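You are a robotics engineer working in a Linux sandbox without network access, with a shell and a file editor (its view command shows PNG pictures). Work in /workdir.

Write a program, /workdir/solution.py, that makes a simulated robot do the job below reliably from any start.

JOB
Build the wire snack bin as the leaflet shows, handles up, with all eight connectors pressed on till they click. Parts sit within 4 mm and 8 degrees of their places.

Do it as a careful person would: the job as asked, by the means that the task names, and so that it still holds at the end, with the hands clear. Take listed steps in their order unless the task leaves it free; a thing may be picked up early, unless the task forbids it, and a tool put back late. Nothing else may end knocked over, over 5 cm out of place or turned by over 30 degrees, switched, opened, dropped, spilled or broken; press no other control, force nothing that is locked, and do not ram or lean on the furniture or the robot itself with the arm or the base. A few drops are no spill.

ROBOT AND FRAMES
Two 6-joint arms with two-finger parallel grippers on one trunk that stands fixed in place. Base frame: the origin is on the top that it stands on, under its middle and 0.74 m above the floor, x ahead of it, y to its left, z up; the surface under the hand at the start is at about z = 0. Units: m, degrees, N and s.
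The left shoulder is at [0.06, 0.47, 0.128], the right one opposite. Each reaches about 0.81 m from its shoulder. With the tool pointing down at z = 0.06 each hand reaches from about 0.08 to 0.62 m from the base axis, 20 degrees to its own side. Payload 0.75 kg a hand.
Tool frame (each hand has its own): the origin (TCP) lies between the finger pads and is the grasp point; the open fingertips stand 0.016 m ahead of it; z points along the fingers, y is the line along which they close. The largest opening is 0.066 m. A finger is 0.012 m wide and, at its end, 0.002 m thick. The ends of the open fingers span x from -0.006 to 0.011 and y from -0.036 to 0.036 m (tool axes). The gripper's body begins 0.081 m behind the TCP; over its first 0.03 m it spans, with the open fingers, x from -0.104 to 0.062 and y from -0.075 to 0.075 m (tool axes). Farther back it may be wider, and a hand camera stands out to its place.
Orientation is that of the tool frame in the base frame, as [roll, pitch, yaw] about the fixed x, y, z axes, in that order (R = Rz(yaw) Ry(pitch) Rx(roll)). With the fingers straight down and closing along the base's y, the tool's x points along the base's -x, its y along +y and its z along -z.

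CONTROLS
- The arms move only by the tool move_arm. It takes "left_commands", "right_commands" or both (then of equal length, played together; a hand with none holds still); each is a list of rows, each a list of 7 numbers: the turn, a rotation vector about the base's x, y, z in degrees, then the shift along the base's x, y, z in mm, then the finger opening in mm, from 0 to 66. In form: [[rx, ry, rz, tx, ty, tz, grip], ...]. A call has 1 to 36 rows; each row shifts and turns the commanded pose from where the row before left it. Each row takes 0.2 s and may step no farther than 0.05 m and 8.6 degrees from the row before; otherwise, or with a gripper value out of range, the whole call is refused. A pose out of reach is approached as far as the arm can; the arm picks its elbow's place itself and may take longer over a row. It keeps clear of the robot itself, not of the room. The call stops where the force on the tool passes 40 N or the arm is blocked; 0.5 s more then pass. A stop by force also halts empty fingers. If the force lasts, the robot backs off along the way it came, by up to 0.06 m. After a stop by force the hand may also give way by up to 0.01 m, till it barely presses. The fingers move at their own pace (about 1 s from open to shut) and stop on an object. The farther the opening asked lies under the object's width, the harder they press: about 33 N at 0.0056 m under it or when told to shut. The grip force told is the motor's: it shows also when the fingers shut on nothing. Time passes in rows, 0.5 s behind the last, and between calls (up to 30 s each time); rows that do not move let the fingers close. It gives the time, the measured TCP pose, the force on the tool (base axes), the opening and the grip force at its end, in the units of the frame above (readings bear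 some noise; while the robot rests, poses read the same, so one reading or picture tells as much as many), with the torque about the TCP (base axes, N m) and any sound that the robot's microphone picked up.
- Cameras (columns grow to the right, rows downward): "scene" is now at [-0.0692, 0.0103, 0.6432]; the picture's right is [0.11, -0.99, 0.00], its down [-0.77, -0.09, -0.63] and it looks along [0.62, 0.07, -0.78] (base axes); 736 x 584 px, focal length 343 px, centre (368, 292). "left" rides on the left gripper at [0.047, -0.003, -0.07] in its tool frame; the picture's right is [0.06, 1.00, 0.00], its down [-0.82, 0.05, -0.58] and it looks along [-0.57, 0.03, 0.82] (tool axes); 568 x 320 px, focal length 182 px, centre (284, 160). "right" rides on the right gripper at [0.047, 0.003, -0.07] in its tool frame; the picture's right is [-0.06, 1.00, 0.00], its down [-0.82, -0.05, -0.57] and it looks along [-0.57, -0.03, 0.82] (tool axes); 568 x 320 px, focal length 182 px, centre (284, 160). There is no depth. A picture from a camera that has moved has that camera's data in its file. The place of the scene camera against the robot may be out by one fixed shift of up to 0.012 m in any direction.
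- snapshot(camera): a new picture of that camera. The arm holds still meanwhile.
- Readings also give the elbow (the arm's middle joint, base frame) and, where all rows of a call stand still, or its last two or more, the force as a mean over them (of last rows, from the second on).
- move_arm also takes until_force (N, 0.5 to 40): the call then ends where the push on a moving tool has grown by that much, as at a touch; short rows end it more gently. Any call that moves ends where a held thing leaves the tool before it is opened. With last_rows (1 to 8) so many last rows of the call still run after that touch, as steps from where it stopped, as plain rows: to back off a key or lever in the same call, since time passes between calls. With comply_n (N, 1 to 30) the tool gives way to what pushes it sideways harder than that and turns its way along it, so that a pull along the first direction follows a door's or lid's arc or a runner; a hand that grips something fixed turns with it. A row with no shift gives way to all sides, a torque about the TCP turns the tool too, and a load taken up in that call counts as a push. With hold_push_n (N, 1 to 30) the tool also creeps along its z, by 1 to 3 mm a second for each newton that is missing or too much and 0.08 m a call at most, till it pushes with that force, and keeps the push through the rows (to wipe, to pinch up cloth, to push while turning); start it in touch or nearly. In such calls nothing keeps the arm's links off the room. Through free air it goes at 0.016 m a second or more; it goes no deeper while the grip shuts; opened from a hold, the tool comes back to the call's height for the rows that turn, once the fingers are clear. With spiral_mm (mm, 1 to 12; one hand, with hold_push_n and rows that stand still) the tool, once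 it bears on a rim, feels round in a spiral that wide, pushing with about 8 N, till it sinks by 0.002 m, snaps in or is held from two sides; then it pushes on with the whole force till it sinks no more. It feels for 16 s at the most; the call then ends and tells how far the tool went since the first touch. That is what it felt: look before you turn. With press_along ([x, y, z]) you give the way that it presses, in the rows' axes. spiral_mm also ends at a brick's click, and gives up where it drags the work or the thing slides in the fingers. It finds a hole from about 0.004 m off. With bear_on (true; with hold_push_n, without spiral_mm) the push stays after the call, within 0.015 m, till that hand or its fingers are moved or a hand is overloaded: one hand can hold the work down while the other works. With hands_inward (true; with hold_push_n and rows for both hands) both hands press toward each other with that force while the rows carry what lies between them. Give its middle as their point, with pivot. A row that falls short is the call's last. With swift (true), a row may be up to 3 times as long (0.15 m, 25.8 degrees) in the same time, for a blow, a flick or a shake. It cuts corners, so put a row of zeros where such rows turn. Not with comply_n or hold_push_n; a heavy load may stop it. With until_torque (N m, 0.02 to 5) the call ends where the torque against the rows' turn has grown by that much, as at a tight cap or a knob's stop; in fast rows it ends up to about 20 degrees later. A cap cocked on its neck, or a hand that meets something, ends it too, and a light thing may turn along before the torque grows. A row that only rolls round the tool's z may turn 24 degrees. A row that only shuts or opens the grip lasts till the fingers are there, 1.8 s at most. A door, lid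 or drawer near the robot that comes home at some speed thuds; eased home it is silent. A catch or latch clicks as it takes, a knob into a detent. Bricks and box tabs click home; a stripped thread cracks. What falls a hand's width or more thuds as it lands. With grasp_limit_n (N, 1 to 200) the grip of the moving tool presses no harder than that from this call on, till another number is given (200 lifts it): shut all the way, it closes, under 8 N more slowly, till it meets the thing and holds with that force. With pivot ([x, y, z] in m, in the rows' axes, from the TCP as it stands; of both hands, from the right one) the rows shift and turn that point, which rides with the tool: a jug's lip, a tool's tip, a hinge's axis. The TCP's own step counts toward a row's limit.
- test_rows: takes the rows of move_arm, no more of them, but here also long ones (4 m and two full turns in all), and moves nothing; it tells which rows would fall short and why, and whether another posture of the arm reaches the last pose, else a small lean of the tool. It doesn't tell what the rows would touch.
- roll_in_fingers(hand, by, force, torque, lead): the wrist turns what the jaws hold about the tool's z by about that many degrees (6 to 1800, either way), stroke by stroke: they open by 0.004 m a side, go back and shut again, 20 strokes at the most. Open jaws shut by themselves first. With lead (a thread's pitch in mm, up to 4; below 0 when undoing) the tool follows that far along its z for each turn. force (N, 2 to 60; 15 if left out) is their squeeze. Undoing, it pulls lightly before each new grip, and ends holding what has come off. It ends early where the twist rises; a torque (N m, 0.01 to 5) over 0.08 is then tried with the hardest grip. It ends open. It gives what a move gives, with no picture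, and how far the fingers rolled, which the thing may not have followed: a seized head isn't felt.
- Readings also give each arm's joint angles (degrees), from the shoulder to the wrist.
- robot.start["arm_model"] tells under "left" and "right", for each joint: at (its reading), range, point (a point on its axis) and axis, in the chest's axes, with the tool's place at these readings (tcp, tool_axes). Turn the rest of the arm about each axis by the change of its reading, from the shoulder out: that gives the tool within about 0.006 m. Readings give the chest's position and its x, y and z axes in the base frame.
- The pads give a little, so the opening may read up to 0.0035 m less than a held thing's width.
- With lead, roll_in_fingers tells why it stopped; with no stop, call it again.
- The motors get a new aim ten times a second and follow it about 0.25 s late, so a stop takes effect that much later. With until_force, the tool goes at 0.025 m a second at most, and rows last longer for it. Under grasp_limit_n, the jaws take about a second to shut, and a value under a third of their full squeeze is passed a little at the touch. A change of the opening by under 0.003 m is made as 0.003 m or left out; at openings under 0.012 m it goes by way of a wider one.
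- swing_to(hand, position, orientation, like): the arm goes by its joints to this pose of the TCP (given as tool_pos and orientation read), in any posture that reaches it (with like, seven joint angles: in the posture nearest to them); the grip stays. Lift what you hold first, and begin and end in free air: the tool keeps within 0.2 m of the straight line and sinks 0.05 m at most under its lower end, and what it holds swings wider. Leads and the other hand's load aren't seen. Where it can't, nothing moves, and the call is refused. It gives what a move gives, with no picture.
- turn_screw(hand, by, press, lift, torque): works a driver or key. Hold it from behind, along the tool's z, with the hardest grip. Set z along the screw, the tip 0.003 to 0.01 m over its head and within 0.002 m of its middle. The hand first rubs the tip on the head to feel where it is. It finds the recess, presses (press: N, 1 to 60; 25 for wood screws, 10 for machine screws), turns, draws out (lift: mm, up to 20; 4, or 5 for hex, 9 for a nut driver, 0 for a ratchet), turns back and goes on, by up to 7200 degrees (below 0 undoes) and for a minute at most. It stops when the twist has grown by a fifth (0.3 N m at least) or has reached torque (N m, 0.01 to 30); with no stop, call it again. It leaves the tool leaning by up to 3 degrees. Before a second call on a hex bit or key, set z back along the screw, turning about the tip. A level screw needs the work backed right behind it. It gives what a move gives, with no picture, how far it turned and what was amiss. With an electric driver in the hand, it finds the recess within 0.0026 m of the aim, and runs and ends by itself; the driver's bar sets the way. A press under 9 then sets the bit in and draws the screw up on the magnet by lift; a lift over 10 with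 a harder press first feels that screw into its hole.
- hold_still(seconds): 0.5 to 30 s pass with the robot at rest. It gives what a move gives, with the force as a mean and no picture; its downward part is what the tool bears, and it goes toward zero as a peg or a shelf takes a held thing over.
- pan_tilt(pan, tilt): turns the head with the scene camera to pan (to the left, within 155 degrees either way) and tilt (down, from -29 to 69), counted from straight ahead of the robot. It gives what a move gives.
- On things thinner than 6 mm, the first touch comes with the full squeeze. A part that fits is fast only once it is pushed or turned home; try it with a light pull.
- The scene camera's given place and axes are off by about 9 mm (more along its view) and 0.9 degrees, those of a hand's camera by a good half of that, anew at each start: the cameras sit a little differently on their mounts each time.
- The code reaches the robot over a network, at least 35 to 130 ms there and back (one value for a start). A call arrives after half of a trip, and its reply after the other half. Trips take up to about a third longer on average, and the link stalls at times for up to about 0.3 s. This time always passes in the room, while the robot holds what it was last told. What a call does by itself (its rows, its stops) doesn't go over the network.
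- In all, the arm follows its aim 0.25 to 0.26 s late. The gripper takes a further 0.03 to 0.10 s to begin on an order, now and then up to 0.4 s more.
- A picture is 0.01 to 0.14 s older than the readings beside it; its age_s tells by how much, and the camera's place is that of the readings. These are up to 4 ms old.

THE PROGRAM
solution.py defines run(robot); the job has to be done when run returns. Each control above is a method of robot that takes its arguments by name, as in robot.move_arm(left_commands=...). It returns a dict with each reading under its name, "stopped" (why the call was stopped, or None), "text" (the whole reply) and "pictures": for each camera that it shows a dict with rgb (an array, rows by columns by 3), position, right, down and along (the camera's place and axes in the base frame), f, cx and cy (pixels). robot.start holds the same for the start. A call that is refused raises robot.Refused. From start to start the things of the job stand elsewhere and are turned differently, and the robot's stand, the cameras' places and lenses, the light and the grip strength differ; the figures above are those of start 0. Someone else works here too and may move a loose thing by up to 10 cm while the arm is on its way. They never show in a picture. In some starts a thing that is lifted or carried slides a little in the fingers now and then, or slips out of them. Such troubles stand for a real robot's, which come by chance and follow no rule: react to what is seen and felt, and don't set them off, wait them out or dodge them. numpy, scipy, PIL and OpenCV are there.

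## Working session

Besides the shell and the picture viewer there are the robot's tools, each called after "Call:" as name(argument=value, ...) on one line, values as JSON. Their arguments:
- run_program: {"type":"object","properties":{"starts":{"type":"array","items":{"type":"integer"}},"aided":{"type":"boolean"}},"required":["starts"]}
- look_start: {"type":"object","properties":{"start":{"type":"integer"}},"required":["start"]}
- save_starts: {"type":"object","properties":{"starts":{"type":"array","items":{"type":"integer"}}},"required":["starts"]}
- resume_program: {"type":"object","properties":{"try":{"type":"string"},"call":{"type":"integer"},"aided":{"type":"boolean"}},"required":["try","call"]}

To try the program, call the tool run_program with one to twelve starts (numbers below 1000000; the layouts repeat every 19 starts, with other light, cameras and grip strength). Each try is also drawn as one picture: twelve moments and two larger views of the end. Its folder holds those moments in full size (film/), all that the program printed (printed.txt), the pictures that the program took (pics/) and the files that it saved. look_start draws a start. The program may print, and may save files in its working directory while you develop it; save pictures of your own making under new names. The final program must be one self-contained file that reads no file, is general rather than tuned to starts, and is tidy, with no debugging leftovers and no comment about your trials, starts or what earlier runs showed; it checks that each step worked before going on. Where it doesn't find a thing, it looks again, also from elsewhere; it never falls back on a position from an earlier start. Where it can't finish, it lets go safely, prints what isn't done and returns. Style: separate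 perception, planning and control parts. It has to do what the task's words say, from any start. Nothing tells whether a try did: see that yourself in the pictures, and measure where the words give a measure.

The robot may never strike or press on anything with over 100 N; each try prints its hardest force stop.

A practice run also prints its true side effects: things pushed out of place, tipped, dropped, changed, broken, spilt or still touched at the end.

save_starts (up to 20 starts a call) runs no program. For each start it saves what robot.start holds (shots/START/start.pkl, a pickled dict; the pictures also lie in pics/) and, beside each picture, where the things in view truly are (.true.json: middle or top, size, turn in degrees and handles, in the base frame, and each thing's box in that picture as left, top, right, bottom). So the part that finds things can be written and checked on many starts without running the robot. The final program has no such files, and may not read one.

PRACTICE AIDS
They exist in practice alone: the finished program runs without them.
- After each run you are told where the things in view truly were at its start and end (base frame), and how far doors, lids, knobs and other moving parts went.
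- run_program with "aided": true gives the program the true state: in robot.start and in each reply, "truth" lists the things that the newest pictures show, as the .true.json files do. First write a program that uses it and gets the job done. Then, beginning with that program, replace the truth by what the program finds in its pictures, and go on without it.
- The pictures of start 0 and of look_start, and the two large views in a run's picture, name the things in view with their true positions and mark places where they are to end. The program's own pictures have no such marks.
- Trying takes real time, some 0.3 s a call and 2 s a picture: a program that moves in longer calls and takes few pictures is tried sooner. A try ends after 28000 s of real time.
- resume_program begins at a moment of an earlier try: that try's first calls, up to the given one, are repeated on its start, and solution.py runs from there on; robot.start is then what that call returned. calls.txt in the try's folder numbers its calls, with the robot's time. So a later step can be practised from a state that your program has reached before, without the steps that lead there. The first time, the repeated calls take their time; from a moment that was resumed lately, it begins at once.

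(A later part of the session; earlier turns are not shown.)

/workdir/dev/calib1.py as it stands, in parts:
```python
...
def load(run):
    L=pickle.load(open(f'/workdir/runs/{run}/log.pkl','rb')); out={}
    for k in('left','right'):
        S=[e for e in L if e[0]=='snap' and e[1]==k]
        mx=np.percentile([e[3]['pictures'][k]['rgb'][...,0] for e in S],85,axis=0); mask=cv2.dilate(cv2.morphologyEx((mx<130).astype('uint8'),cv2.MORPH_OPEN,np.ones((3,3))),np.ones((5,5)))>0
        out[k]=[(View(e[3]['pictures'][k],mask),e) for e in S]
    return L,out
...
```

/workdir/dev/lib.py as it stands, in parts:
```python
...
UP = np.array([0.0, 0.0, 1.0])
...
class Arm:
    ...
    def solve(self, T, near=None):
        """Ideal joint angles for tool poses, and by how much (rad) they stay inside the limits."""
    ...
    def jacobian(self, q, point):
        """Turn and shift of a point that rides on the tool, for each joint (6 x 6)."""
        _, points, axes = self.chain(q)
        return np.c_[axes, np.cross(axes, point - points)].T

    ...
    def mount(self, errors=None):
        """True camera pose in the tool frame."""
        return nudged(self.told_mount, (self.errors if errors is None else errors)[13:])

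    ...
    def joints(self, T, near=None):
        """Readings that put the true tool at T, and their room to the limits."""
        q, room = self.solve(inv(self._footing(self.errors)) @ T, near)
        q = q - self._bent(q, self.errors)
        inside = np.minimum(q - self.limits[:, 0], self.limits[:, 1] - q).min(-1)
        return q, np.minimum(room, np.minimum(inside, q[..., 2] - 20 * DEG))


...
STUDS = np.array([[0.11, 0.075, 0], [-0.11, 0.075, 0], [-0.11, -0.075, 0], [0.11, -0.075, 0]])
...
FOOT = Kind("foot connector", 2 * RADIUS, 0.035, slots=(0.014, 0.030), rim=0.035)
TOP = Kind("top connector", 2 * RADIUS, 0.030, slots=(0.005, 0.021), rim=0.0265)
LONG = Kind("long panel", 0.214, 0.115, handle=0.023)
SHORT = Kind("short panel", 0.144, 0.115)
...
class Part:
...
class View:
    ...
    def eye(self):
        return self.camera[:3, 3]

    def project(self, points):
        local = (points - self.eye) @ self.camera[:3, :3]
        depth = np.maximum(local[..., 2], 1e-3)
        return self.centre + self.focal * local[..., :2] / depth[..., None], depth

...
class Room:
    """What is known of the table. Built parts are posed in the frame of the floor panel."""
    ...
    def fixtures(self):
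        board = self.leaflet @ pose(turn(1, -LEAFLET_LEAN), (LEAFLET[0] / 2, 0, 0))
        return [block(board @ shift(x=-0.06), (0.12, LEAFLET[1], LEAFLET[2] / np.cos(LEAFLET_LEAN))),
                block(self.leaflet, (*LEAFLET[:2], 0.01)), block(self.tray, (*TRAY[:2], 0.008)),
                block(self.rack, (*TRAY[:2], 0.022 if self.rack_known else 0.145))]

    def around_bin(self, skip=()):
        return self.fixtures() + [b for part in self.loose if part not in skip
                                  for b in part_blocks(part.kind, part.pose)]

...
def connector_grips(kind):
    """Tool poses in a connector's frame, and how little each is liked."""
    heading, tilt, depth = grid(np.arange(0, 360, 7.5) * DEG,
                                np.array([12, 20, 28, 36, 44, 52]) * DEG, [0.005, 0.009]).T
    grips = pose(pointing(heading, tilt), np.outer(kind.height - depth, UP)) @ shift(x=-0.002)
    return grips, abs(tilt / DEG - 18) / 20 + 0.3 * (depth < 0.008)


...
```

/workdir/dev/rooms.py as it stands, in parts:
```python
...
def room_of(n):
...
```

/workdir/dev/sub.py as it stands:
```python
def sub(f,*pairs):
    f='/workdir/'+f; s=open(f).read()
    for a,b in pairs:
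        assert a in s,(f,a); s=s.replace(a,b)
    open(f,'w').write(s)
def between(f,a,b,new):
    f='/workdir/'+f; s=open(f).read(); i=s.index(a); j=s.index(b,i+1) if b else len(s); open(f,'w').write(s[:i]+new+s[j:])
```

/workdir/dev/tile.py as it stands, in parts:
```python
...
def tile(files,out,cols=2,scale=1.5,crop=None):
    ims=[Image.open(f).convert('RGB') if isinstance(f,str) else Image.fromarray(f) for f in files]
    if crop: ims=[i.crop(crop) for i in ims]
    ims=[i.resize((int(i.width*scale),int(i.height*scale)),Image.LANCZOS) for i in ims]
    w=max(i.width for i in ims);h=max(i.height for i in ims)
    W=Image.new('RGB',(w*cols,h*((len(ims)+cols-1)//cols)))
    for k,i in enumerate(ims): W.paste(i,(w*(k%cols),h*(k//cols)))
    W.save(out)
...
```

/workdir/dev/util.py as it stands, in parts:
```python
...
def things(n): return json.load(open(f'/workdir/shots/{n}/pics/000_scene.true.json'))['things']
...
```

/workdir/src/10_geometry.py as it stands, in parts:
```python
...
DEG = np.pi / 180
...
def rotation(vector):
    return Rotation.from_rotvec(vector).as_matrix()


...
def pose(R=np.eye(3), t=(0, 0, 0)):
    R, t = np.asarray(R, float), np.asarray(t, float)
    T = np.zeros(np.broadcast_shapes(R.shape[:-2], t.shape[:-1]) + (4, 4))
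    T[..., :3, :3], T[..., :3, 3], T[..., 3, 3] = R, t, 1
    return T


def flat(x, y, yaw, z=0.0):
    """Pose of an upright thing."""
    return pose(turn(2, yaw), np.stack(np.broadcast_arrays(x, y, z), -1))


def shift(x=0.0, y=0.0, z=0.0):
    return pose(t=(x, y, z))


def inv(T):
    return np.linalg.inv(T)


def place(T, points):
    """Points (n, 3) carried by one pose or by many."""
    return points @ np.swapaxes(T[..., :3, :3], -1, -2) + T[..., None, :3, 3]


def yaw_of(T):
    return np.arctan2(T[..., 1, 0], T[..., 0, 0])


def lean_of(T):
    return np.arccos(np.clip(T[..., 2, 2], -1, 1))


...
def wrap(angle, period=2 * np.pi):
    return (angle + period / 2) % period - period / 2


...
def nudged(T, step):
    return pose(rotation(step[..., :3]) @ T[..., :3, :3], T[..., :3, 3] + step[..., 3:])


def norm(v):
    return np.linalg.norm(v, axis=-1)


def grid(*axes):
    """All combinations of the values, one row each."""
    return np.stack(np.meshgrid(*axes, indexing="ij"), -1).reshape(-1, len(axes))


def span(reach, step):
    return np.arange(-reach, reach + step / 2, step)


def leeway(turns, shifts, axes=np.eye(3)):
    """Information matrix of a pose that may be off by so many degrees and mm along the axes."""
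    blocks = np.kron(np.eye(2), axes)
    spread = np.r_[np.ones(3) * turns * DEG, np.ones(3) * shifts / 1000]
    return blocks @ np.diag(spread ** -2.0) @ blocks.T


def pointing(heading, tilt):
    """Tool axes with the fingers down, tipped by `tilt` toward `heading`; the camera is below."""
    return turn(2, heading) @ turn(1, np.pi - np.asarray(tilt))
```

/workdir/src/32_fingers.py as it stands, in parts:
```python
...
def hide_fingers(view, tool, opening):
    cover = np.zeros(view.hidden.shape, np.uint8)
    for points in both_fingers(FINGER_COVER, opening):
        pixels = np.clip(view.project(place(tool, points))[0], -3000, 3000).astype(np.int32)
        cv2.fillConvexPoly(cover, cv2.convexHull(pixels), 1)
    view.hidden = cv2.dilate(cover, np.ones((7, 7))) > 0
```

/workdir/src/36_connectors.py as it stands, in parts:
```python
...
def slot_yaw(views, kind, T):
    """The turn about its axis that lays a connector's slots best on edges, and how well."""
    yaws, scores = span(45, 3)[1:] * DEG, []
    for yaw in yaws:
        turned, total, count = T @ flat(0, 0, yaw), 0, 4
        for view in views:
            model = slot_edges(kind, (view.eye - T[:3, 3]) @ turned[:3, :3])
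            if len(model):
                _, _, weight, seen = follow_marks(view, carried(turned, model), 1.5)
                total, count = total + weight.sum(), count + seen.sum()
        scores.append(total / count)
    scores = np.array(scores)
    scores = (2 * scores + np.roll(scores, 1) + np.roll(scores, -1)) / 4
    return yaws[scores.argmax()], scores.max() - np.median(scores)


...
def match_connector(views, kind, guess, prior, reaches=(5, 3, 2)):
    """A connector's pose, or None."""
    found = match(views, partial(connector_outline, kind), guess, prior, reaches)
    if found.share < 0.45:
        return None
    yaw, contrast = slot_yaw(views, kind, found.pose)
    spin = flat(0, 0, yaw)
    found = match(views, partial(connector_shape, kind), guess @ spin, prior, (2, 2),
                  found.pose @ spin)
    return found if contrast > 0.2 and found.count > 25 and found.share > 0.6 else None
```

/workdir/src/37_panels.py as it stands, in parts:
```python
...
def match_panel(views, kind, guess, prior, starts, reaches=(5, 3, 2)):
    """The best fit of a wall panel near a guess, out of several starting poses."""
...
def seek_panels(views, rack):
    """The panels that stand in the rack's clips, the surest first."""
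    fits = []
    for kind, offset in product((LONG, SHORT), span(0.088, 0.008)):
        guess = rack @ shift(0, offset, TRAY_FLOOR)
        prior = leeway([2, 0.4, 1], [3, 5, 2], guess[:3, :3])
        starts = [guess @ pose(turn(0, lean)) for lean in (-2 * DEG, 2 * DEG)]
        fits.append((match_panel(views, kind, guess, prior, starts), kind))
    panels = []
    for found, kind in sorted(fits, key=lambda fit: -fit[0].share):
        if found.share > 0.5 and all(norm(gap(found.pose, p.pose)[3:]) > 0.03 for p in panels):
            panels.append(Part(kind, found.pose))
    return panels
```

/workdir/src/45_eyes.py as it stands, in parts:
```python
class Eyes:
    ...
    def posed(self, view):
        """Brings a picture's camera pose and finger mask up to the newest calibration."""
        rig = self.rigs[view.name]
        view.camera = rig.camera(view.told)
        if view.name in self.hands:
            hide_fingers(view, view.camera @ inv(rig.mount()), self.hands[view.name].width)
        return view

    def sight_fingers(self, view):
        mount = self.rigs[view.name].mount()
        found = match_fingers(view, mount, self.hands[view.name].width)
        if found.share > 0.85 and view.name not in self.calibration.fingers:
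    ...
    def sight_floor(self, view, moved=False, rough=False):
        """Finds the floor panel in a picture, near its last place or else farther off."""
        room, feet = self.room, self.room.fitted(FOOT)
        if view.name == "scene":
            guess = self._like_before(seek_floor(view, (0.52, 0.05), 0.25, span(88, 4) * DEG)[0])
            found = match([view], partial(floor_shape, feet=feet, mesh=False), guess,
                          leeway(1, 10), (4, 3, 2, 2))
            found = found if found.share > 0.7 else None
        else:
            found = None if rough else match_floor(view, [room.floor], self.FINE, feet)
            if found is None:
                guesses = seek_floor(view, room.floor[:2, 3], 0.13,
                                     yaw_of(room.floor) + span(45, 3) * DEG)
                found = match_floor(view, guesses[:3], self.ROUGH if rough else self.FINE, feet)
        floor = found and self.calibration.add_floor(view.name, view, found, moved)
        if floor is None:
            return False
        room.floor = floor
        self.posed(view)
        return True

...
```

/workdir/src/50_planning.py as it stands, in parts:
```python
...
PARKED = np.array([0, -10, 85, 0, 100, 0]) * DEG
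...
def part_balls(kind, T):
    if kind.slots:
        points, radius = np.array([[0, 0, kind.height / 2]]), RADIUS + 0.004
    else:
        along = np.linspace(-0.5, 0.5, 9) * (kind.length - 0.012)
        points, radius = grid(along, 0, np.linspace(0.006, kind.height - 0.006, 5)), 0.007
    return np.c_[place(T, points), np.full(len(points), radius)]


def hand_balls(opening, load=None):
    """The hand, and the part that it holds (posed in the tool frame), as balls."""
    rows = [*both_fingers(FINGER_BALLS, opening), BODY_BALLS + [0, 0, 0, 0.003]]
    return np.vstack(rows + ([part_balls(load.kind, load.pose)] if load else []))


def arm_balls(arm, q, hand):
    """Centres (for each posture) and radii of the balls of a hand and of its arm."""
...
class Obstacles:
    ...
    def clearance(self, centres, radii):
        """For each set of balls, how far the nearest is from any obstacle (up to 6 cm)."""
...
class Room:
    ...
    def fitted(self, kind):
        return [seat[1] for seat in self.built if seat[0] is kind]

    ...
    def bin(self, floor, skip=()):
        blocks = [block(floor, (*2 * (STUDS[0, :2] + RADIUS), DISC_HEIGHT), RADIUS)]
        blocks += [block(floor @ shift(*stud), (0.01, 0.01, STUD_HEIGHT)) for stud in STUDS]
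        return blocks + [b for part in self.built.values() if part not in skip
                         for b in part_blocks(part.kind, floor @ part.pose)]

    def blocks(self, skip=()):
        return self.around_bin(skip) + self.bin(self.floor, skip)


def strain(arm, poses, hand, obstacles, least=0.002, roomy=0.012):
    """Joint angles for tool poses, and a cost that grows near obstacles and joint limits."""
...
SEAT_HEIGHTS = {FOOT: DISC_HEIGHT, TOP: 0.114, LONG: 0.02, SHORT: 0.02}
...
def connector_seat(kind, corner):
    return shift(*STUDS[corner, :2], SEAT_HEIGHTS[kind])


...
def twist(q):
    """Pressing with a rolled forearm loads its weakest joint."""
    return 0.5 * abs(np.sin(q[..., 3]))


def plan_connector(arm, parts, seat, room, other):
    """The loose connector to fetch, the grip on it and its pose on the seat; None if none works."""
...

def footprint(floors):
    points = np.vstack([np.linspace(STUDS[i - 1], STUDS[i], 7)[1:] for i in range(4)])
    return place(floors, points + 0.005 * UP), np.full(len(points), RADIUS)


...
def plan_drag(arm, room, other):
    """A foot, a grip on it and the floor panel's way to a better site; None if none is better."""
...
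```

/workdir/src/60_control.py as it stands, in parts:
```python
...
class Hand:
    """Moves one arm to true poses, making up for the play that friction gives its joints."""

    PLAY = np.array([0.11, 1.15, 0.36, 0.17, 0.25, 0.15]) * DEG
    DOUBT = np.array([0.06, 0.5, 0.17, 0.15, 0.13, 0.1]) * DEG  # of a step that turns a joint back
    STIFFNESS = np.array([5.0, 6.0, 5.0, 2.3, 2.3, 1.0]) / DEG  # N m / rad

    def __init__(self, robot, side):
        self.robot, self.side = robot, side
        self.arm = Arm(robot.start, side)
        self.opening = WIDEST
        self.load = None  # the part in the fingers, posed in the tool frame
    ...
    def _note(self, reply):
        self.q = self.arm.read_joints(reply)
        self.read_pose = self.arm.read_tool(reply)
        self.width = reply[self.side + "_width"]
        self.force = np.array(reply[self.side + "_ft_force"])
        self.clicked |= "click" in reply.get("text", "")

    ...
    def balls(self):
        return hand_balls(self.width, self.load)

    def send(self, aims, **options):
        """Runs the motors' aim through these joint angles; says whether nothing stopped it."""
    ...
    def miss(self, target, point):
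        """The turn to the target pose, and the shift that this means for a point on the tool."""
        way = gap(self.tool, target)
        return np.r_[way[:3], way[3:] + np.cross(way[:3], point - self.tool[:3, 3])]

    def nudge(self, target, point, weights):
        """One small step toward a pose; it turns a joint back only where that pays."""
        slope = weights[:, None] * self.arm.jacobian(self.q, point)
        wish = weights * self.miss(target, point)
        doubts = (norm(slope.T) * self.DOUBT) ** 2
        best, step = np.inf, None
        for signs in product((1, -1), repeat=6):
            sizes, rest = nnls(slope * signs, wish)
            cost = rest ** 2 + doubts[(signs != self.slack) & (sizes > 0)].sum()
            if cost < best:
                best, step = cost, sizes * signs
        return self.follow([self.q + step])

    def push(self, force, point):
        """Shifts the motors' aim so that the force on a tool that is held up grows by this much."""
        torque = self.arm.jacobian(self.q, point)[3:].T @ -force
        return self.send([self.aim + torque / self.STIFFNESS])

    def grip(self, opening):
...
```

```bash
cd /workdir; python - <<'P'
import sys; sys.path.insert(0,'dev')
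from sub import *
sub('src/10_geometry.py',('''def pointing(heading''','''def about(information, lever):
    """An information matrix that holds for a point at `lever` from a pose, for the pose itself."""
    carry = np.eye(6)
    carry[3:, :3] = np.cross(lever, np.eye(3))
    return carry.T @ information @ carry


def scatter(T, information, count):
    """The pose, and others that are as far from it as its leeway makes likely."""
    steps = np.random.default_rng(0).multivariate_normal(np.zeros(6), inv(information), count)
    return [T, *nudged(T, steps)]


def pointing(heading'''))
sub('src/32_fingers.py',('''    view.hidden = cv2.dilate(cover, np.ones((7, 7))) > 0
''','''    view.hidden = cv2.dilate(cover, np.ones((7, 7))) > 0


def hide_balls(view, centres, radii):
    cover = view.hidden.astype(np.uint8)
    pixels, depth = view.project(centres)
    sizes = view.focal * radii * norm(centres - view.eye) / depth ** 2
    for pixel, size in zip(pixels[depth > 1.5 * radii], sizes[depth > 1.5 * radii]):
        cv2.circle(cover, np.rint(pixel).astype(int), int(size + 1), 1, -1)
    view.hidden = cover > 0
'''))
sub('src/36_connectors.py',("span(45, 3)[1:]","span(45, 2)[1:]"),("contrast > 0.2 and","contrast > 0.12 and"))
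sub('src/37_panels.py',("key=lambda fit: -fit[0].share):","key=lambda fit: (0.35 - fit[0].share) * (fit[1].length + 0.12)):"),
 ("found.share > 0.5 and","found.share > 0.48 and"))
sub('src/45_eyes.py',('''        if view.name in self.hands:
            hide_fingers(view, view.camera @ inv(rig.mount()), self.hands[view.name].width)
        return view
''','''        if view.name in self.hands:
            hide_fingers(view, view.camera @ inv(rig.mount()), self.hands[view.name].width)
        for name, hand in self.hands.items():
            if name != view.name:
                hide_balls(view, *arm_balls(hand.arm, hand.q, hand_balls(hand.width)))
        return view
'''),
('''        room, feet = self.room, self.room.fitted(FOOT)
        if view.name == "scene":''','''        room, feet, whole, view = self.room, self.room.fitted(FOOT), view, copy(view)
        for hand in self.hands.values():
            if hand.load and hand.load.kind.slots:
                balls = part_balls(hand.load.kind, hand.tool @ hand.load.pose)
                hide_balls(view, balls[:, :3], balls[:, 3])
        if view.name == "scene":'''),
('''        room.floor = floor
        self.posed(view)''','''        room.floor = floor
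        self.posed(whole)'''))
open('/workdir/src/45_eyes.py','a').write('''
    def sight_panels(self, views):
        """Lists the panels in the rack anew."""
        room, found = self.room, seek_panels(views, self.room.rack)
        room.loose = [part for part in room.loose if part.kind.slots]
        for kind in LONG, SHORT:
            room.loose += [part for part in found if part.kind is kind][:2 - len(room.fitted(kind))]

    def sight_panel(self, views, part):
        """Measures a panel in the rack afresh; says whether it is still where it was."""
        prior = leeway([1, 0.4, 0.7], [2, 2, 2], part.pose[:3, :3])
        found = match_panel(views, part.kind, part.pose, prior, scatter(part.pose, prior, 8))
        if found.share > 0.55:
            part.pose = found.pose
        return found.share > 0.55

    def sight_held_panel(self, views, hand):
        """Measures how a panel hangs in the fingers, where it may have swung in its own plane."""
        guess = hand.tool @ hand.load.pose
        prior = about(leeway([1.5, 5, 1], [4, 1, 4], guess[:3, :3]), (hand.tool - guess)[:3, 3])
        found = match_panel(views, hand.load.kind, guess, prior, scatter(guess, prior, 40))
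        if found.share > 0.55:
            hand.load.pose = inv(hand.tool) @ found.pose
        return found.share > 0.55

    def sight_wall(self, views, part):
        """Measures a panel that stands in the feet, in the frame of the floor panel."""
        guess = self.room.floor @ part.pose
        prior = leeway([2, 2, 1], [2, 1.5, 5], guess[:3, :3])
        found = match_panel(views, part.kind, guess, prior, scatter(guess, prior, 30))
        if found.share > 0.55:
            part.pose = inv(self.room.floor) @ found.pose
        return found.share > 0.55
''')
sub('src/50_planning.py',('''        points, radius = grid(along, 0, np.linspace(0.006, kind.height - 0.006, 5)), 0.007
''','''        points, radius = grid(along, 0, np.linspace(0.006, kind.height - 0.006, 5)), 0.007
        points = np.vstack([points, grid(span(0.026, 0.013), 0, kind.height + kind.handle - 0.006)])
'''),
('''def footprint(floors):''','''PANEL_OPENING = 0.03
FAR_BACKED = shift(z=-0.07)  # clears a panel's handle
HALF_TURN = flat(0, 0, np.pi)


def wall_seat(wall):
    """Wall n runs from stud n to the next; its y axis points out of the bin."""
    middle = (STUDS[wall] + STUDS[(wall + 1) % 4]) / 2
    return flat(*middle[:2], wall * np.pi / 2, SEAT_HEIGHTS[LONG])


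def wall_hover(kind):
    """In a wall's frame: where the panel waits. A short one slides in from outside."""
    return shift(0, 0.022 * (kind is SHORT), 0.04)


def panel_grips(kind, alongs, heading, tilts):
    """Tool poses on a panel's top edge, in the panel's frame."""
    along, tilt = grid(alongs, tilts * DEG).T
    return pose(pointing(heading, tilt), grid(along, 0, kind.height - 0.012))


@dataclass
class Relay:
    """How a panel gets from the rack to its seat."""
    part: Part
    give: np.ndarray  # the right hand's grip, in the panel's frame
    take: np.ndarray  # the left hand's grip
    station: np.ndarray  # the panel's pose when it changes hands
    spin: np.ndarray  # its pose on the seat


def plan_panel(giver, taker, parts, seat, room):
    """The relay for one of the loose panels, or None."""
    kind, hand = parts[0].kind, hand_balls(PANEL_OPENING)
    gives = panel_grips(kind, [0.014 - kind.length / 2], 0, np.arange(20, 66, 7.5))
    takes = panel_grips(kind, [0, 0.012, 0.024], np.pi, np.arange(10, 55, 7.5))
    everything = Obstacles(room.blocks())

    def gripping(arm, panels, grips, obstacles):
        held = panels[:, None] @ grips
        q, cost = strain(arm, held, hand, obstacles, 0.006, 0.03)
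        return cost + twist(q) + 0.5 * strain(arm, held @ FAR_BACKED, hand, obstacles, 0.006, 0.03)[1]

    spins = np.array([np.eye(4), HALF_TURN])
    placing = (gripping(taker, seat @ spins, takes, everything) + abs(takes[:, 0, 3]) * 25
               + 0.5 * strain(taker, (seat @ wall_hover(kind) @ spins)[:, None] @ takes, hand,
                              everything)[1])
    picking = np.vstack([gripping(giver, part.pose @ spins, gives, Obstacles(room.blocks([part])))
                         for part in parts])
    x, y, yaw, z = grid([0.38, 0.44, 0.5], [-0.08, -0.02, 0.04, 0.1], np.arange(60, 121, 15) * DEG,
                        [0.17, 0.21]).T
    stations, balls = flat(x, y, yaw, z), part_balls(kind, np.eye(4))
    stations = stations[everything.clearance(place(stations, balls[:, :3]), balls[:, 3]) > 0.025]
    apart = np.array([np.minimum(*(Obstacles([], (place(give, hand[:, :3]), hand[:, 3]), False)
                                   .clearance(place(T, hand[:, :3]), hand[:, 3])
                                   for T in (takes, takes @ FAR_BACKED))) for give in gives])
    total = ((gripping(giver, stations, gives, everything) + picking.min(0))[:, :, None]
             + (gripping(taker, stations, takes, everything) + placing.min(0))[:, None]
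             + np.where(apart < 0.015, np.inf, 40 * np.maximum(0.04 - apart, 0)))
    if not np.isfinite(total).any():
        return None
    station, give, take = np.unravel_index(total.argmin(), total.shape)
    part, spin = divmod(picking[:, give].argmin(), 2)
    parts[part].pose = parts[part].pose @ spins[spin]
    return Relay(parts[part], gives[give], takes[take], stations[station],
                 spins[placing[:, take].argmin()])


def flush(held):
    """A panel's pose in the tool frame, laid into the plane between the pads."""
    normal = np.sign(held[1, 1]) * held[:3, 1]
    T = pose(rotation(np.cross(normal, [0, 1, 0]))) @ held
    T[1, 3] = 0
    return T


def top_seat(room, corner):
    """A top connector's place: over the spot where the two walls, as they stand, would meet."""
    seat = connector_seat(TOP, corner)
    for wall in corner, (corner - 1) % 4:
        T = room.built[(LONG, SHORT)[wall % 2], wall].pose
        seat[:2, 3] -= T[:2, 1] * (inv(T) @ seat)[1, 3]
    return seat


def footprint(floors):'''))
sub('src/60_control.py',("np.array([0.11, 1.15, 0.36, 0.17, 0.25, 0.15])","np.array([0.08, 1.15, 0.3, 0.05, 0.1, 0.05])"),
('''self.clicked |= "click" in reply.get("text", "")''','''self.clicked |= any(sound in str(reply.get("heard")) for sound in ("snap", "click"))'''),
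("hand_balls(self.width, self.load)","hand_balls(max(self.width, self.opening), self.load)"),
("wish = weights * self.miss(target, point)","wish = weights * self.miss(target, point) * [0.75, 0.75, 0.75, 0.75, 0.75, 1]"),
('''    def push(self, force, point):
        """Shifts the motors' aim so that the force on a tool that is held up grows by this much."""
        torque = self.arm.jacobian(self.q, point)[3:].T @ -force
        return self.send([self.aim + torque / self.STIFFNESS])
''','''    def push(self, force, point, spin=0.0):
        """Shifts the motors' aim so that the force on a tool that is held up grows by this much."""
        slope = self.arm.jacobian(self.q, point)
        return self.send([self.aim + slope[3:].T @ -force / self.STIFFNESS
                          + np.linalg.solve(slope, [0, 0, spin, 0, 0, 0])])
'''))
P
dev/build.sh lib; cat > dev/t_plan.py <<'E'
import sys; sys.path.insert(0,'/workdir/dev')
from rooms import *
tl=lambda T:round(180-lean_of(T)/DEG)
for n in range(19):
    R,A,B=room_of(n); R.rack_known=True; other=arm_balls(B,PARKED,hand_balls(.066))
    try: R.floor=pickle.load(open(f'/tmp/site{n}.pkl','rb'))
    except Exception:
        c=int(norm(place(R.floor,STUDS)-A.shoulder).argmin()); R.built[FOOT,c]=Part(FOOT,connector_seat(FOOT,c))
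        for i in range(3):
            p=plan_drag(A,R,other)
            if not p: break
            R.floor=p[2][-1]
        pickle.dump(R.floor,open(f'/tmp/site{n}.pkl','wb'))
    for c in range(4): R.built[FOOT,c]=Part(FOOT,connector_seat(FOOT,c))
    R.loose=[p for p in R.loose if p.kind is not FOOT]; o=[]; t0=time.time()
    for w in 0,2,1,3:
        k=(LONG,SHORT)[w%2]; r=plan_panel(B,A,[p for p in R.loose if p.kind is k],R.floor@wall_seat(w),R)
        if r is None: o.append('NONE'); R.loose.remove([p for p in R.loose if p.kind is k][0])
        else:
            R.loose.remove(r.part); o.append('g%d t%d/%d st%s %d'%(tl(r.give),tl(r.take),r.take[0,3]*1000,np.round(r.station[:3,3]*100).astype(int),yaw_of(r.station)/DEG))
        R.built[k,w]=Part(k,wall_seat(w))
    t=[]
    for c in range(4):
        p=plan_connector(A,[x for x in R.loose if x.kind is TOP],R.floor@top_seat(R,c),R,other); t.append(p and (tl(p[1]),round(wrap(yaw_of(p[1]),np.pi/2)/DEG)))
        if p: R.loose.remove(p[0])
        R.built[TOP,c]=Part(TOP,connector_seat(TOP,c))
    print(n,' | '.join(o),t,'%.1f'%(time.time()-t0))
E
python dev/t_plan.py
```

```text
0 g42 t33/0 st[38 10 17] 75 | g57 t18/0 st[38 10 17] 105 | g65 t25/0 st[38 10 21] 105 | g57 t25/0 st[38 10 17] 105 [(20, -45), (28, 45), (20, -45), (20, -45)] 1.9
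1 g57 t18/0 st[38 10 17] 105 | g42 t33/0 st[38 10 17] 75 | g57 t33/0 st[38 -2 17] 119 | g65 t25/0 st[38 10 21] 105 [(20, -45), (20, -45), (20, 45), (20, 45)] 1.9
2 g42 t33/0 st[38 10 17] 75 | g42 t33/0 st[38 10 17] 75 | g57 t33/0 st[38 -2 17] 119 | g57 t25/0 st[38 10 17] 75 [(20, -45), (28, 45), (20, 45), (20, -45)] 1.9
3 g42 t33/0 st[38 10 17] 75 | g42 t33/0 st[38 10 17] 75 | g57 t25/0 st[38  4 17] 105 | g57 t25/0 st[38  4 17] 105 [(28, -45), (20, 45), (20, -45), (20, -45)] 2.0
4 g28 t48/0 st[38 10 17] 59 | g28 t48/0 st[38 10 17] 59 | NONE | g50 t33/0 st[38 10 17] 75 [(20, 45), None, (28, -45), (20, -45)] 1.3
5 g57 t18/0 st[38 10 17] 105 | g28 t40/24 st[38  4 17] 75 | g65 t25/0 st[38 10 21] 105 | g65 t25/0 st[38 10 21] 105 [(20, -45), (20, 45), (20, 45), (28, -45)] 1.9
6 g42 t33/0 st[38 10 17] 75 | g35 t40/0 st[38 10 17] 59 | g50 t33/0 st[38 10 17] 75 | g50 t33/0 st[38 10 17] 75 [(20, -45), (20, -45), (20, 45), (20, -45)] 2.0
7 g35 t40/0 st[38 10 17] 59 | g57 t18/0 st[38 10 17] 105 | g65 t25/0 st[38 10 21] 105 | g50 t33/0 st[38 10 17] 75 [(20, -45), (12, -45), (20, -45), (20, 45)] 2.0
8 g28 t48/24 st[38 10 17] 59 | g57 t18/0 st[38 10 17] 105 | NONE | g57 t25/0 st[38 10 17] 75 [(20, -45), (36, -45), (20, -45), (20, 45)] 1.8
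9 g35 t40/0 st[38 10 17] 59 | g42 t33/0 st[38 10 17] 75 | g57 t25/0 st[38 10 17] 75 | g57 t25/0 st[38 10 17] 75 [(20, -45), (20, -45), (20, -45), (20, 45)] 2.0
10 g57 t18/0 st[38 10 17] 105 | g28 t48/24 st[38 -8 17] 105 | NONE | g65 t25/0 st[38 10 21] 105 [(20, 45), (20, 45), None, (20, -45)] 1.3
11 g65 t18/0 st[38 10 17] 105 | g35 t40/0 st[38 10 17] 59 | g65 t25/0 st[38 10 21] 105 | g50 t33/0 st[38 10 21] 90 [(20, -45), (20, -45), (20, -45), (28, 45)] 2.0
12 g28 t48/0 st[38 10 17] 59 | g57 t18/0 st[38 10 17] 105 | g65 t25/0 st[38 10 21] 105 | NONE [(28, 45), (20, -45), (20, -45), (20, -45)] 1.9
13 g28 t48/0 st[38 10 17] 59 | g35 t40/0 st[38 -2 17] 105 | g65 t25/0 st[38 10 21] 105 | g57 t25/0 st[38  4 17] 105 [(20, -45), (20, 45), (20, 45), (20, -45)] 2.0
14 g42 t33/0 st[38 10 17] 75 | g42 t33/0 st[38 10 17] 75 | NONE | g57 t25/0 st[38 10 17] 75 [(20, -45), (20, 45), (28, 45), (20, 45)] 2.0
15 g35 t40/12 st[38 10 21] 75 | g42 t33/0 st[38 10 17] 75 | g50 t33/12 st[38 10 17] 75 | g65 t25/0 st[38 10 17] 105 [(20, 45), (44, -45), (20, -45), (20, 45)] 1.7
16 g42 t33/0 st[38 10 17] 75 | g57 t18/0 st[38 10 17] 105 | g65 t25/0 st[38 10 21] 105 | g50 t40/0 st[38 10 17] 59 [(20, -45), (20, 45), (20, -45), (20, 45)] 2.3
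17 g42 t33/0 st[38 10 17] 75 | g42 t33/0 st[38 10 17] 75 | g65 t25/0 st[38 10 21] 105 | g57 t25/0 st[38 10 17] 75 [(20, 45), (20, 45), (20, 45), (20, -45)] 1.9
18 g65 t18/0 st[38 10 17] 105 | g28 t48/24 st[38 10 17] 59 | g65 t25/0 st[38 10 21] 105 | g57 t33/0 st[38 10 17] 75 [(20, 45), (20, -45), (20, 45), (28, 45)] 1.8
```

```bash
cd /workdir; cat > dev/t_why.py <<'E'
import sys; sys.path.insert(0,'/workdir/dev')
from rooms import *
def top(R,A,B):
    im=np.full((500,560,3),255,np.uint8); P=lambda p:(int((0.6-p[1])*500),int((0.85-p[0])*500))
    for T,h,r in R.blocks():
        c=place(T,grid([-1,1],[-1,1],[-1,1])*(h+[r,r,0])); c=c[c[:,2]>-.05]
        cv2.polylines(im,[cv2.convexHull(np.array([P(p) for p in c]))],True,(0,0,0),1)
    for i,s in enumerate(place(R.floor,STUDS)): cv2.putText(im,str(i),P(s),0,.5,(255,0,0),1)
    for a in A,B: cv2.circle(im,P(a.shoulder),5,(0,0,255),-1); cv2.circle(im,P(a.shoulder),int(.59*500),(0,0,255),1)
    return im
ims=[]
for n,w in (4,1),(8,1),(10,1),(12,3),(14,1),(15,1):
    R,A,B=room_of(n); R.rack_known=True; R.floor=pickle.load(open(f'/tmp/site{n}.pkl','rb'))
    for c in range(4): R.built[FOOT,c]=Part(FOOT,connector_seat(FOOT,c))
    R.loose=[p for p in R.loose if p.kind is not FOOT and p.kind is not LONG]
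    for k in 0,2: R.built[LONG,k]=Part(LONG,wall_seat(k))
    takes=panel_grips(SHORT,[0],np.pi,np.arange(10,55,7.5)); hand=hand_balls(PANEL_OPENING); O=Obstacles(R.blocks())
    print(n,w)
    for s in np.eye(4),HALF_TURN:
      for Bk in np.eye(4),FAR_BACKED:
        q,room=A.joints(R.floor@wall_seat(w)@s@takes@Bk); print('  room',np.round(room/DEG),'clear',np.round(O.clearance(*arm_balls(A,q,hand))*1000))
    im=top(R,A,B); cv2.putText(im,f'{n} wall {w}',(5,20),0,.6,(0,0,0)); ims.append(im)
tile(ims,'/tmp/a.png',3,1)
E
python dev/t_why.py
```

```text
4 1
  room [-57. -63. -69. -75. -80. -85.] clear [-14. -13. -13. -16. -13. -13.]
  room [ -70.  -79.  -87.  -95. -102. -108.] clear [ -6.  -6.  -8. -10. -10.  -7.]
  room [-40. -33. -27. -22. -16. -12.] clear [-10.  -7.  -4.   2.  -3.  -8.]
  room [-47. -38. -30. -22. -15.  -9.] clear [-2.  3.  8. 19. 27. 26.]
8 1
  room [-26. -31. -36. -40. -44. -47.] clear [-12. -19. -26. -32. -38. -43.]
  room [-39. -45. -51. -57. -62. -67.] clear [ -9. -18. -26. -34. -39. -45.]
  room [-14.  -9.  11.  21.  25.  26.] clear [ 8. 15. 24. 14.  6. -2.]
  room [-21. -15.  -9.  14.  25.  30.] clear [17. 27. 36. 46. 37. 27.]
10 1
  room [-30. -23. -16.  -9.  15.  21.] clear [ -4.   4.  -7. -17. -21. -31.]
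  room [-37. -27. -17.  -9.  21.  31.] clear [  7.  10.  -4. -17.   5.   2.]
  room [-51. -58. -65. -72. -78. -84.] clear [-16. -14. -12. -14. -15. -20.]
  room [ -64.  -74.  -84.  -93. -101. -109.] clear [ -4.  -9. -10. -11. -15. -11.]
12 3
  room [ 8. 22. 29. 32. 34. 35.] clear [-10.  -3.   1.   3.   5.  -2.]
  room [-13.  10.  27.  37.  40.  42.] clear [-15.  -6.   5.  14.  22.  26.]
  room [-22. -28. -33. -38. -43. -48.] clear [-8. -4. -0.  3. -1. -5.]
  room [-35. -42. -50. -57. -64. -70.] clear [ 2.  7. 11. 15.  9.  1.]
14 1
  room [24. 31. 34. 36. 37. 38.] clear [ 5.  7.  8.  9.  6. -2.]
  room [ 5. 23. 34. 41. 43. 44.] clear [-3.  7. 13. 20. 25. 27.]
  room [-13. -18. -23. -28. -33. -36.] clear [-6. -2.  2.  5.  6.  9.]
  room [-26. -33. -40. -46. -52. -57.] clear [ 5. 11. 15. 19.  5. -5.]
15 1
  room [-20. -25. -29. -33. -37. -40.] clear [-15. -20. -24. -28. -33. -37.]
  room [-32. -38. -44. -50. -55. -59.] clear [-12. -18. -23. -28. -34. -39.]
  room [-9. 14. 23. 27. 28. 29.] clear [ 2. 16. 24. 14.  6. -2.]
  room [-16. -10.  12.  24.  32.  33.] clear [10. 19. 32. 40. 37. 27.]
```

View /tmp/a.png

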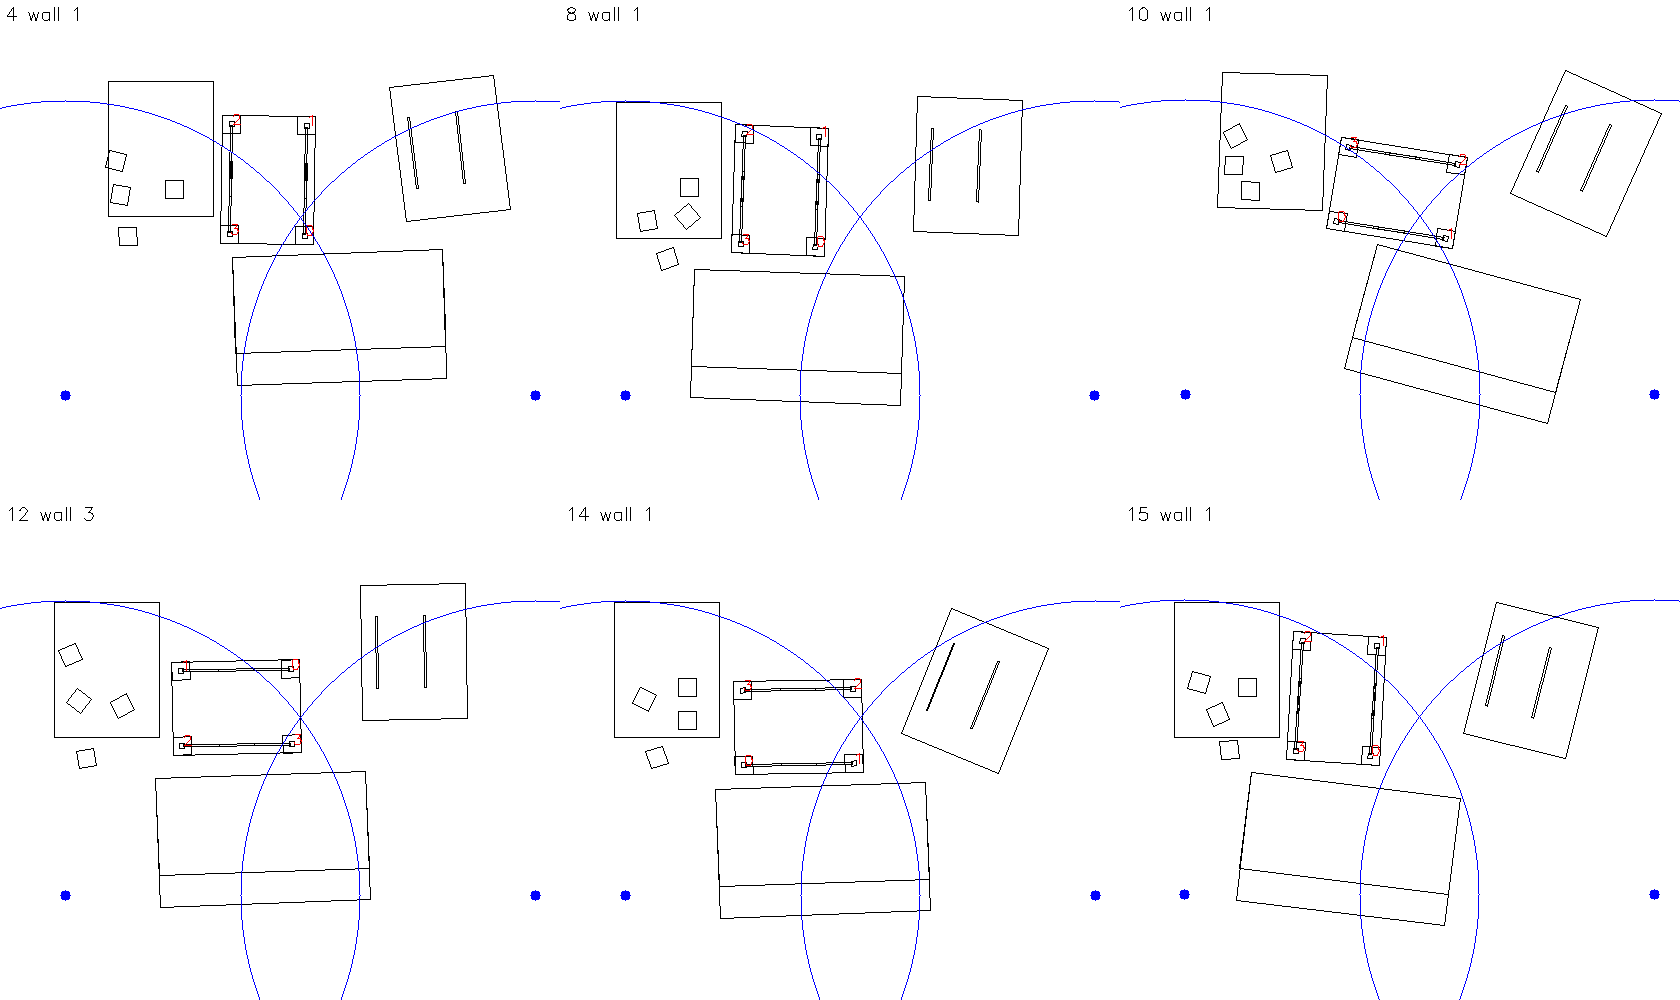

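```bash
cd /workdir; cat > dev/t_site.py <<'E'
import sys; sys.path.insert(0,'/workdir/dev')
from rooms import *
def jobs():
    full=Room(); full.floor=np.eye(4)
    for w in range(4): full.built[(LONG,SHORT)[w%2],w]=Part((LONG,SHORT)[w%2],wall_seat(w))
    O=Obstacles(full.bin(np.eye(4))); out=[]
    for c in range(4):
        h,t=grid(np.arange(0,360,22.5)*DEG,np.array([20,32,44])*DEG).T
        out.append((connector_seat(FOOT,c)@pose(pointing(h,t),FOOT.height*UP-.006*UP),t))
    for w in range(4):
        k=(LONG,SHORT)[w%2]; g=panel_grips(k,[0],np.pi,np.array([18,30,42]))
        out.append((np.vstack([wall_seat(w)@g,wall_seat(w)@HALF_TURN@g]),np.tile(np.array([18,30,42])*DEG,2)))
    for c in range(4):
        g,d=connector_grips(TOP); g=connector_seat(TOP,c)@g; hb=hand_balls(.042)
        cl=O.clearance(place(g,hb[:,:3]),hb[:,3]); 
        if c==0:
            print(np.round(cl.reshape(48,6,2)[:,:,0].T*1000).astype(int))
        g=g[::2][cl[::2]>.002]; out.append((g,np.pi-lean_of(g)))
    return out
np.set_printoptions(linewidth=250)
J=jobs(); print([len(j[0]) for j in J])
hand=np.array([[0,0,-.1,.07],[0,0,-.16,.043],[0,0,-.2,.048]])
def margins(A,F,R):
    O=Obstacles(R.fixtures()[:1],table=False); out=[]
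    for g,t in J:
        T=F[:,None]@g; q,room=A.joints(T); r2=A.joints(shift(z=.04)@T)[1]; room=np.minimum(room,r2)
        m=np.full(room.shape,-1.0); ok=room>3*DEG
        m[ok]=np.minimum(O.clearance(*arm_balls(A,q[ok],hand))/.03,room[ok]/(30*DEG))
        m=np.minimum(m,1)-np.maximum(t/DEG-25,0)/60
        out.append(m.max(1))
    return np.array(out).T
for n in range(19):
    R,A,B=room_of(n); t0=time.time()
    F=flat(*grid(np.arange(.34,.6,.015),np.arange(-.05,.3,.015),np.arange(0,180,7.5)*DEG).T)
    F=F[(norm(place(F,STUDS)-A.shoulder).max(-1)<.66)&(F[:,0,3]>R.leaflet[0,3]+.18)]
    F=F[Obstacles(R.around_bin(),table=False).clearance(*footprint(F))>.01]
    m=margins(A,F,R); k=(m.min(1)+.1*m.mean(1)).argmax()
    print(n,len(F),F[k,:2,3],round(yaw_of(F[k])/DEG),m[k],'%.1f'%(time.time()-t0))
E
python dev/t_site.py
```

```text
[[ -3  -4  -4  -1   2   5   8   5   2  -1  -4  -4  -3  -3  -4  -1   2   5   7   5   2  -1  -4  -4  -3  -3  -4  -1   2   5   7   5   2  -1  -4  -3  -3  -4  -4  -1   2   5   7   5   2  -1  -4  -3]
 [ -3  -5  -4   0   2   4   7   4   2   0  -4  -5  -3  -2  -2  -3   0   3   6   4   2   0  -4  -5  -3  -2  -2  -3   0   3   6   3   0  -3  -2  -2  -3  -5  -4   0   2   4   6   3   0  -3  -2  -2]
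 [ -3  -6  -3   0   1   3   6   3   1   0  -3  -6  -3  -4  -1  -4  -1   2   5   3   1   0  -3  -6  -3  -4  -1  -4  -1   2   5   2  -1  -4  -1  -4  -3  -6  -3   0   1   3   5   2  -1  -4  -1  -4]
 [ -3  -5  -2  -1  -1   1   4   1  -1  -1  -2  -5  -3  -2  -3  -3  -2   1   4   1  -1  -1  -2  -5  -3  -2  -3  -3  -2   1   4   1  -2  -3  -3  -2  -3  -5  -2  -1  -1   1   4   1  -2  -3  -3  -2]
 [-12  -6  -2  -3  -2   0   3   0  -2  -3  -2  -4  -4  -1  -3  -2  -3   0   3   0  -2  -3  -2  -4  -4  -1  -3  -2  -3   0   3   0  -3  -2  -3  -1  -4  -4  -2  -3  -2   0   3   0  -3  -2  -3  -6]
 [-19  -7  -4  -4  -4  -1   0  -1  -4  -4  -4  -3  -5  -2  -1  -3  -4  -1   0  -1  -4  -4  -4  -3  -5  -2  -1  -3  -4  -1   2  -1  -4  -3  -1  -2  -5  -3  -4  -4  -4  -1   0  -1  -4  -3  -1  -7]]
[48, 48, 48, 48, 6, 6, 6, 6, 53, 53, 53, 53]
0 201 [0.43 0.19] 0 [1.   1.   1.   0.95 1.   1.   0.8  0.97 1.   1.   1.   0.95] 0.7
1 231 [0.45 0.21] 0 [1.   1.   1.   0.92 1.   1.   1.   0.92 1.   1.   1.   0.95] 0.7
2 78 [0.43 0.17] 0 [1.   1.   1.   0.89 1.   1.   1.   0.92 1.   1.   1.   0.95] 0.3
3 61 [0.46 0.19] 82 [1.   1.   0.86 1.   1.   1.   0.92 1.   1.   1.   0.95 1.  ] 0.2Traceback (most recent call last):
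  File "/workdir/dev/t_site.py", line 37, in <module>
    m=margins(A,F,R); k=(m.min(1)+.1*m.mean(1)).argmax()
                        ~~~~~~~~~~~~~~~~~~~~~~~~~~~~~~^^
ValueError: attempt to get argmax of an empty sequence
```

```bash
cd /workdir; sed -i 's/max(-1)<.66/max(-1)<.72/; s/np.arange(.34,.6,.015),np.arange(-.05,.3,.015)/np.arange(.34,.66,.01),np.arange(-.05,.3,.01)/' dev/t_site.py; python dev/t_site.py | tail -19
```

```text
[[ -3  -4  -4  -1   2   5   8   5   2  -1  -4  -4  -3  -3  -4  -1   2   5   7   5   2  -1  -4  -4  -3  -3  -4  -1   2   5   7   5   2  -1  -4  -3  -3  -4  -4  -1   2   5   7   5   2  -1  -4  -3]
 [ -3  -5  -4   0   2   4   7   4   2   0  -4  -5  -3  -2  -2  -3   0   3   6   4   2   0  -4  -5  -3  -2  -2  -3   0   3   6   3   0  -3  -2  -2  -3  -5  -4   0   2   4   6   3   0  -3  -2  -2]
 [ -3  -6  -3   0   1   3   6   3   1   0  -3  -6  -3  -4  -1  -4  -1   2   5   3   1   0  -3  -6  -3  -4  -1  -4  -1   2   5   2  -1  -4  -1  -4  -3  -6  -3   0   1   3   5   2  -1  -4  -1  -4]
 [ -3  -5  -2  -1  -1   1   4   1  -1  -1  -2  -5  -3  -2  -3  -3  -2   1   4   1  -1  -1  -2  -5  -3  -2  -3  -3  -2   1   4   1  -2  -3  -3  -2  -3  -5  -2  -1  -1   1   4   1  -2  -3  -3  -2]
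 [-12  -6  -2  -3  -2   0   3   0  -2  -3  -2  -4  -4  -1  -3  -2  -3   0   3   0  -2  -3  -2  -4  -4  -1  -3  -2  -3   0   3   0  -3  -2  -3  -1  -4  -4  -2  -3  -2   0   3   0  -3  -2  -3  -6]
 [-19  -7  -4  -4  -4  -1   0  -1  -4  -4  -4  -3  -5  -2  -1  -3  -4  -1   0  -1  -4  -4  -4  -3  -5  -2  -1  -3  -4  -1   2  -1  -4  -3  -1  -2  -5  -3  -4  -4  -4  -1   0  -1  -4  -3  -1  -7]]
[48, 48, 48, 48, 6, 6, 6, 6, 53, 53, 53, 53]
0 2033 [0.43 0.19] 0 [1.   1.   1.   0.95 1.   1.   0.8  0.97 1.   1.   1.   0.95] 6.1
1 2598 [0.44 0.2 ] 0 [1.   1.   1.   0.94 1.   1.   1.   0.92 1.   1.   1.   0.95] 7.6
2 1547 [0.4  0.14] 90 [1.   1.   0.9  1.   1.   1.   1.   1.   1.   1.   0.95 1.  ] 4.8
3 1278 [0.45 0.19] 90 [1.   1.   0.88 1.   1.   1.   1.   1.   1.   1.   0.95 1.  ] 3.7Traceback (most recent call last):
  File "/workdir/dev/t_site.py", line 37, in <module>
    m=margins(A,F,R); k=(m.min(1)+.1*m.mean(1)).argmax()
                        ~~~~~~~~~~~~~~~~~~~~~~~~~~~~~~^^
ValueError: attempt to get argmax of an empty sequence
```

```bash
cd /workdir; python - <<'P'
import sys; sys.path.insert(0,'/workdir/dev')
from rooms import *
R,A,B=room_of(4)
F=flat(*grid(np.arange(.34,.66,.01),np.arange(-.05,.3,.01),np.arange(0,180,7.5)*DEG).T); print(len(F))
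F=F[(norm(place(F,STUDS)-A.shoulder).max(-1)<.72)];print(len(F)); F=F[(F[:,0,3]>R.leaflet[0,3]+.18)];print(len(F))
c=Obstacles(R.around_bin(),table=False).clearance(*footprint(F)); print(np.sort(c)[-5:])
print(R.floor[:3,3],R.leaflet[:3,3],R.tray[:3,3],R.rack[:3,3],A.shoulder)
for t in things(4): print(t['name'],t['centre'],t['yaw'])
P
```

```text
26880
15085
8253
[-0. -0.  0.  0.  0.]
[0.55 0.   0.  ] [ 0.25 -0.08  0.  ] [0.55 0.28 0.  ] [ 0.55 -0.3   0.  ] [0.06 0.47 0.13]
wire floor panel [0.55, 0.001, 0.008] -106.0
long wire panel [0.561, -0.368, 0.073] -173.0
short wire panel [0.555, -0.321, 0.062] -173.0
long wire panel [0.55, -0.273, 0.073] -173.0
short wire panel [0.544, -0.226, 0.062] -173.0
foot connector [0.597, 0.302, 0.022] -99.0
top connector [0.377, 0.344, 0.015] 92.0
foot connector [0.672, 0.363, 0.022] 38.0
top connector [0.528, 0.368, 0.019] 76.0
foot connector [0.531, 0.268, 0.022] -178.0
top connector [0.471, 0.251, 0.019] 90.0
foot connector [0.616, 0.368, 0.022] -179.0
top connector [0.46, 0.359, 0.019] 81.0
panel tray [0.553, -0.3, 0.011] 97.0
```

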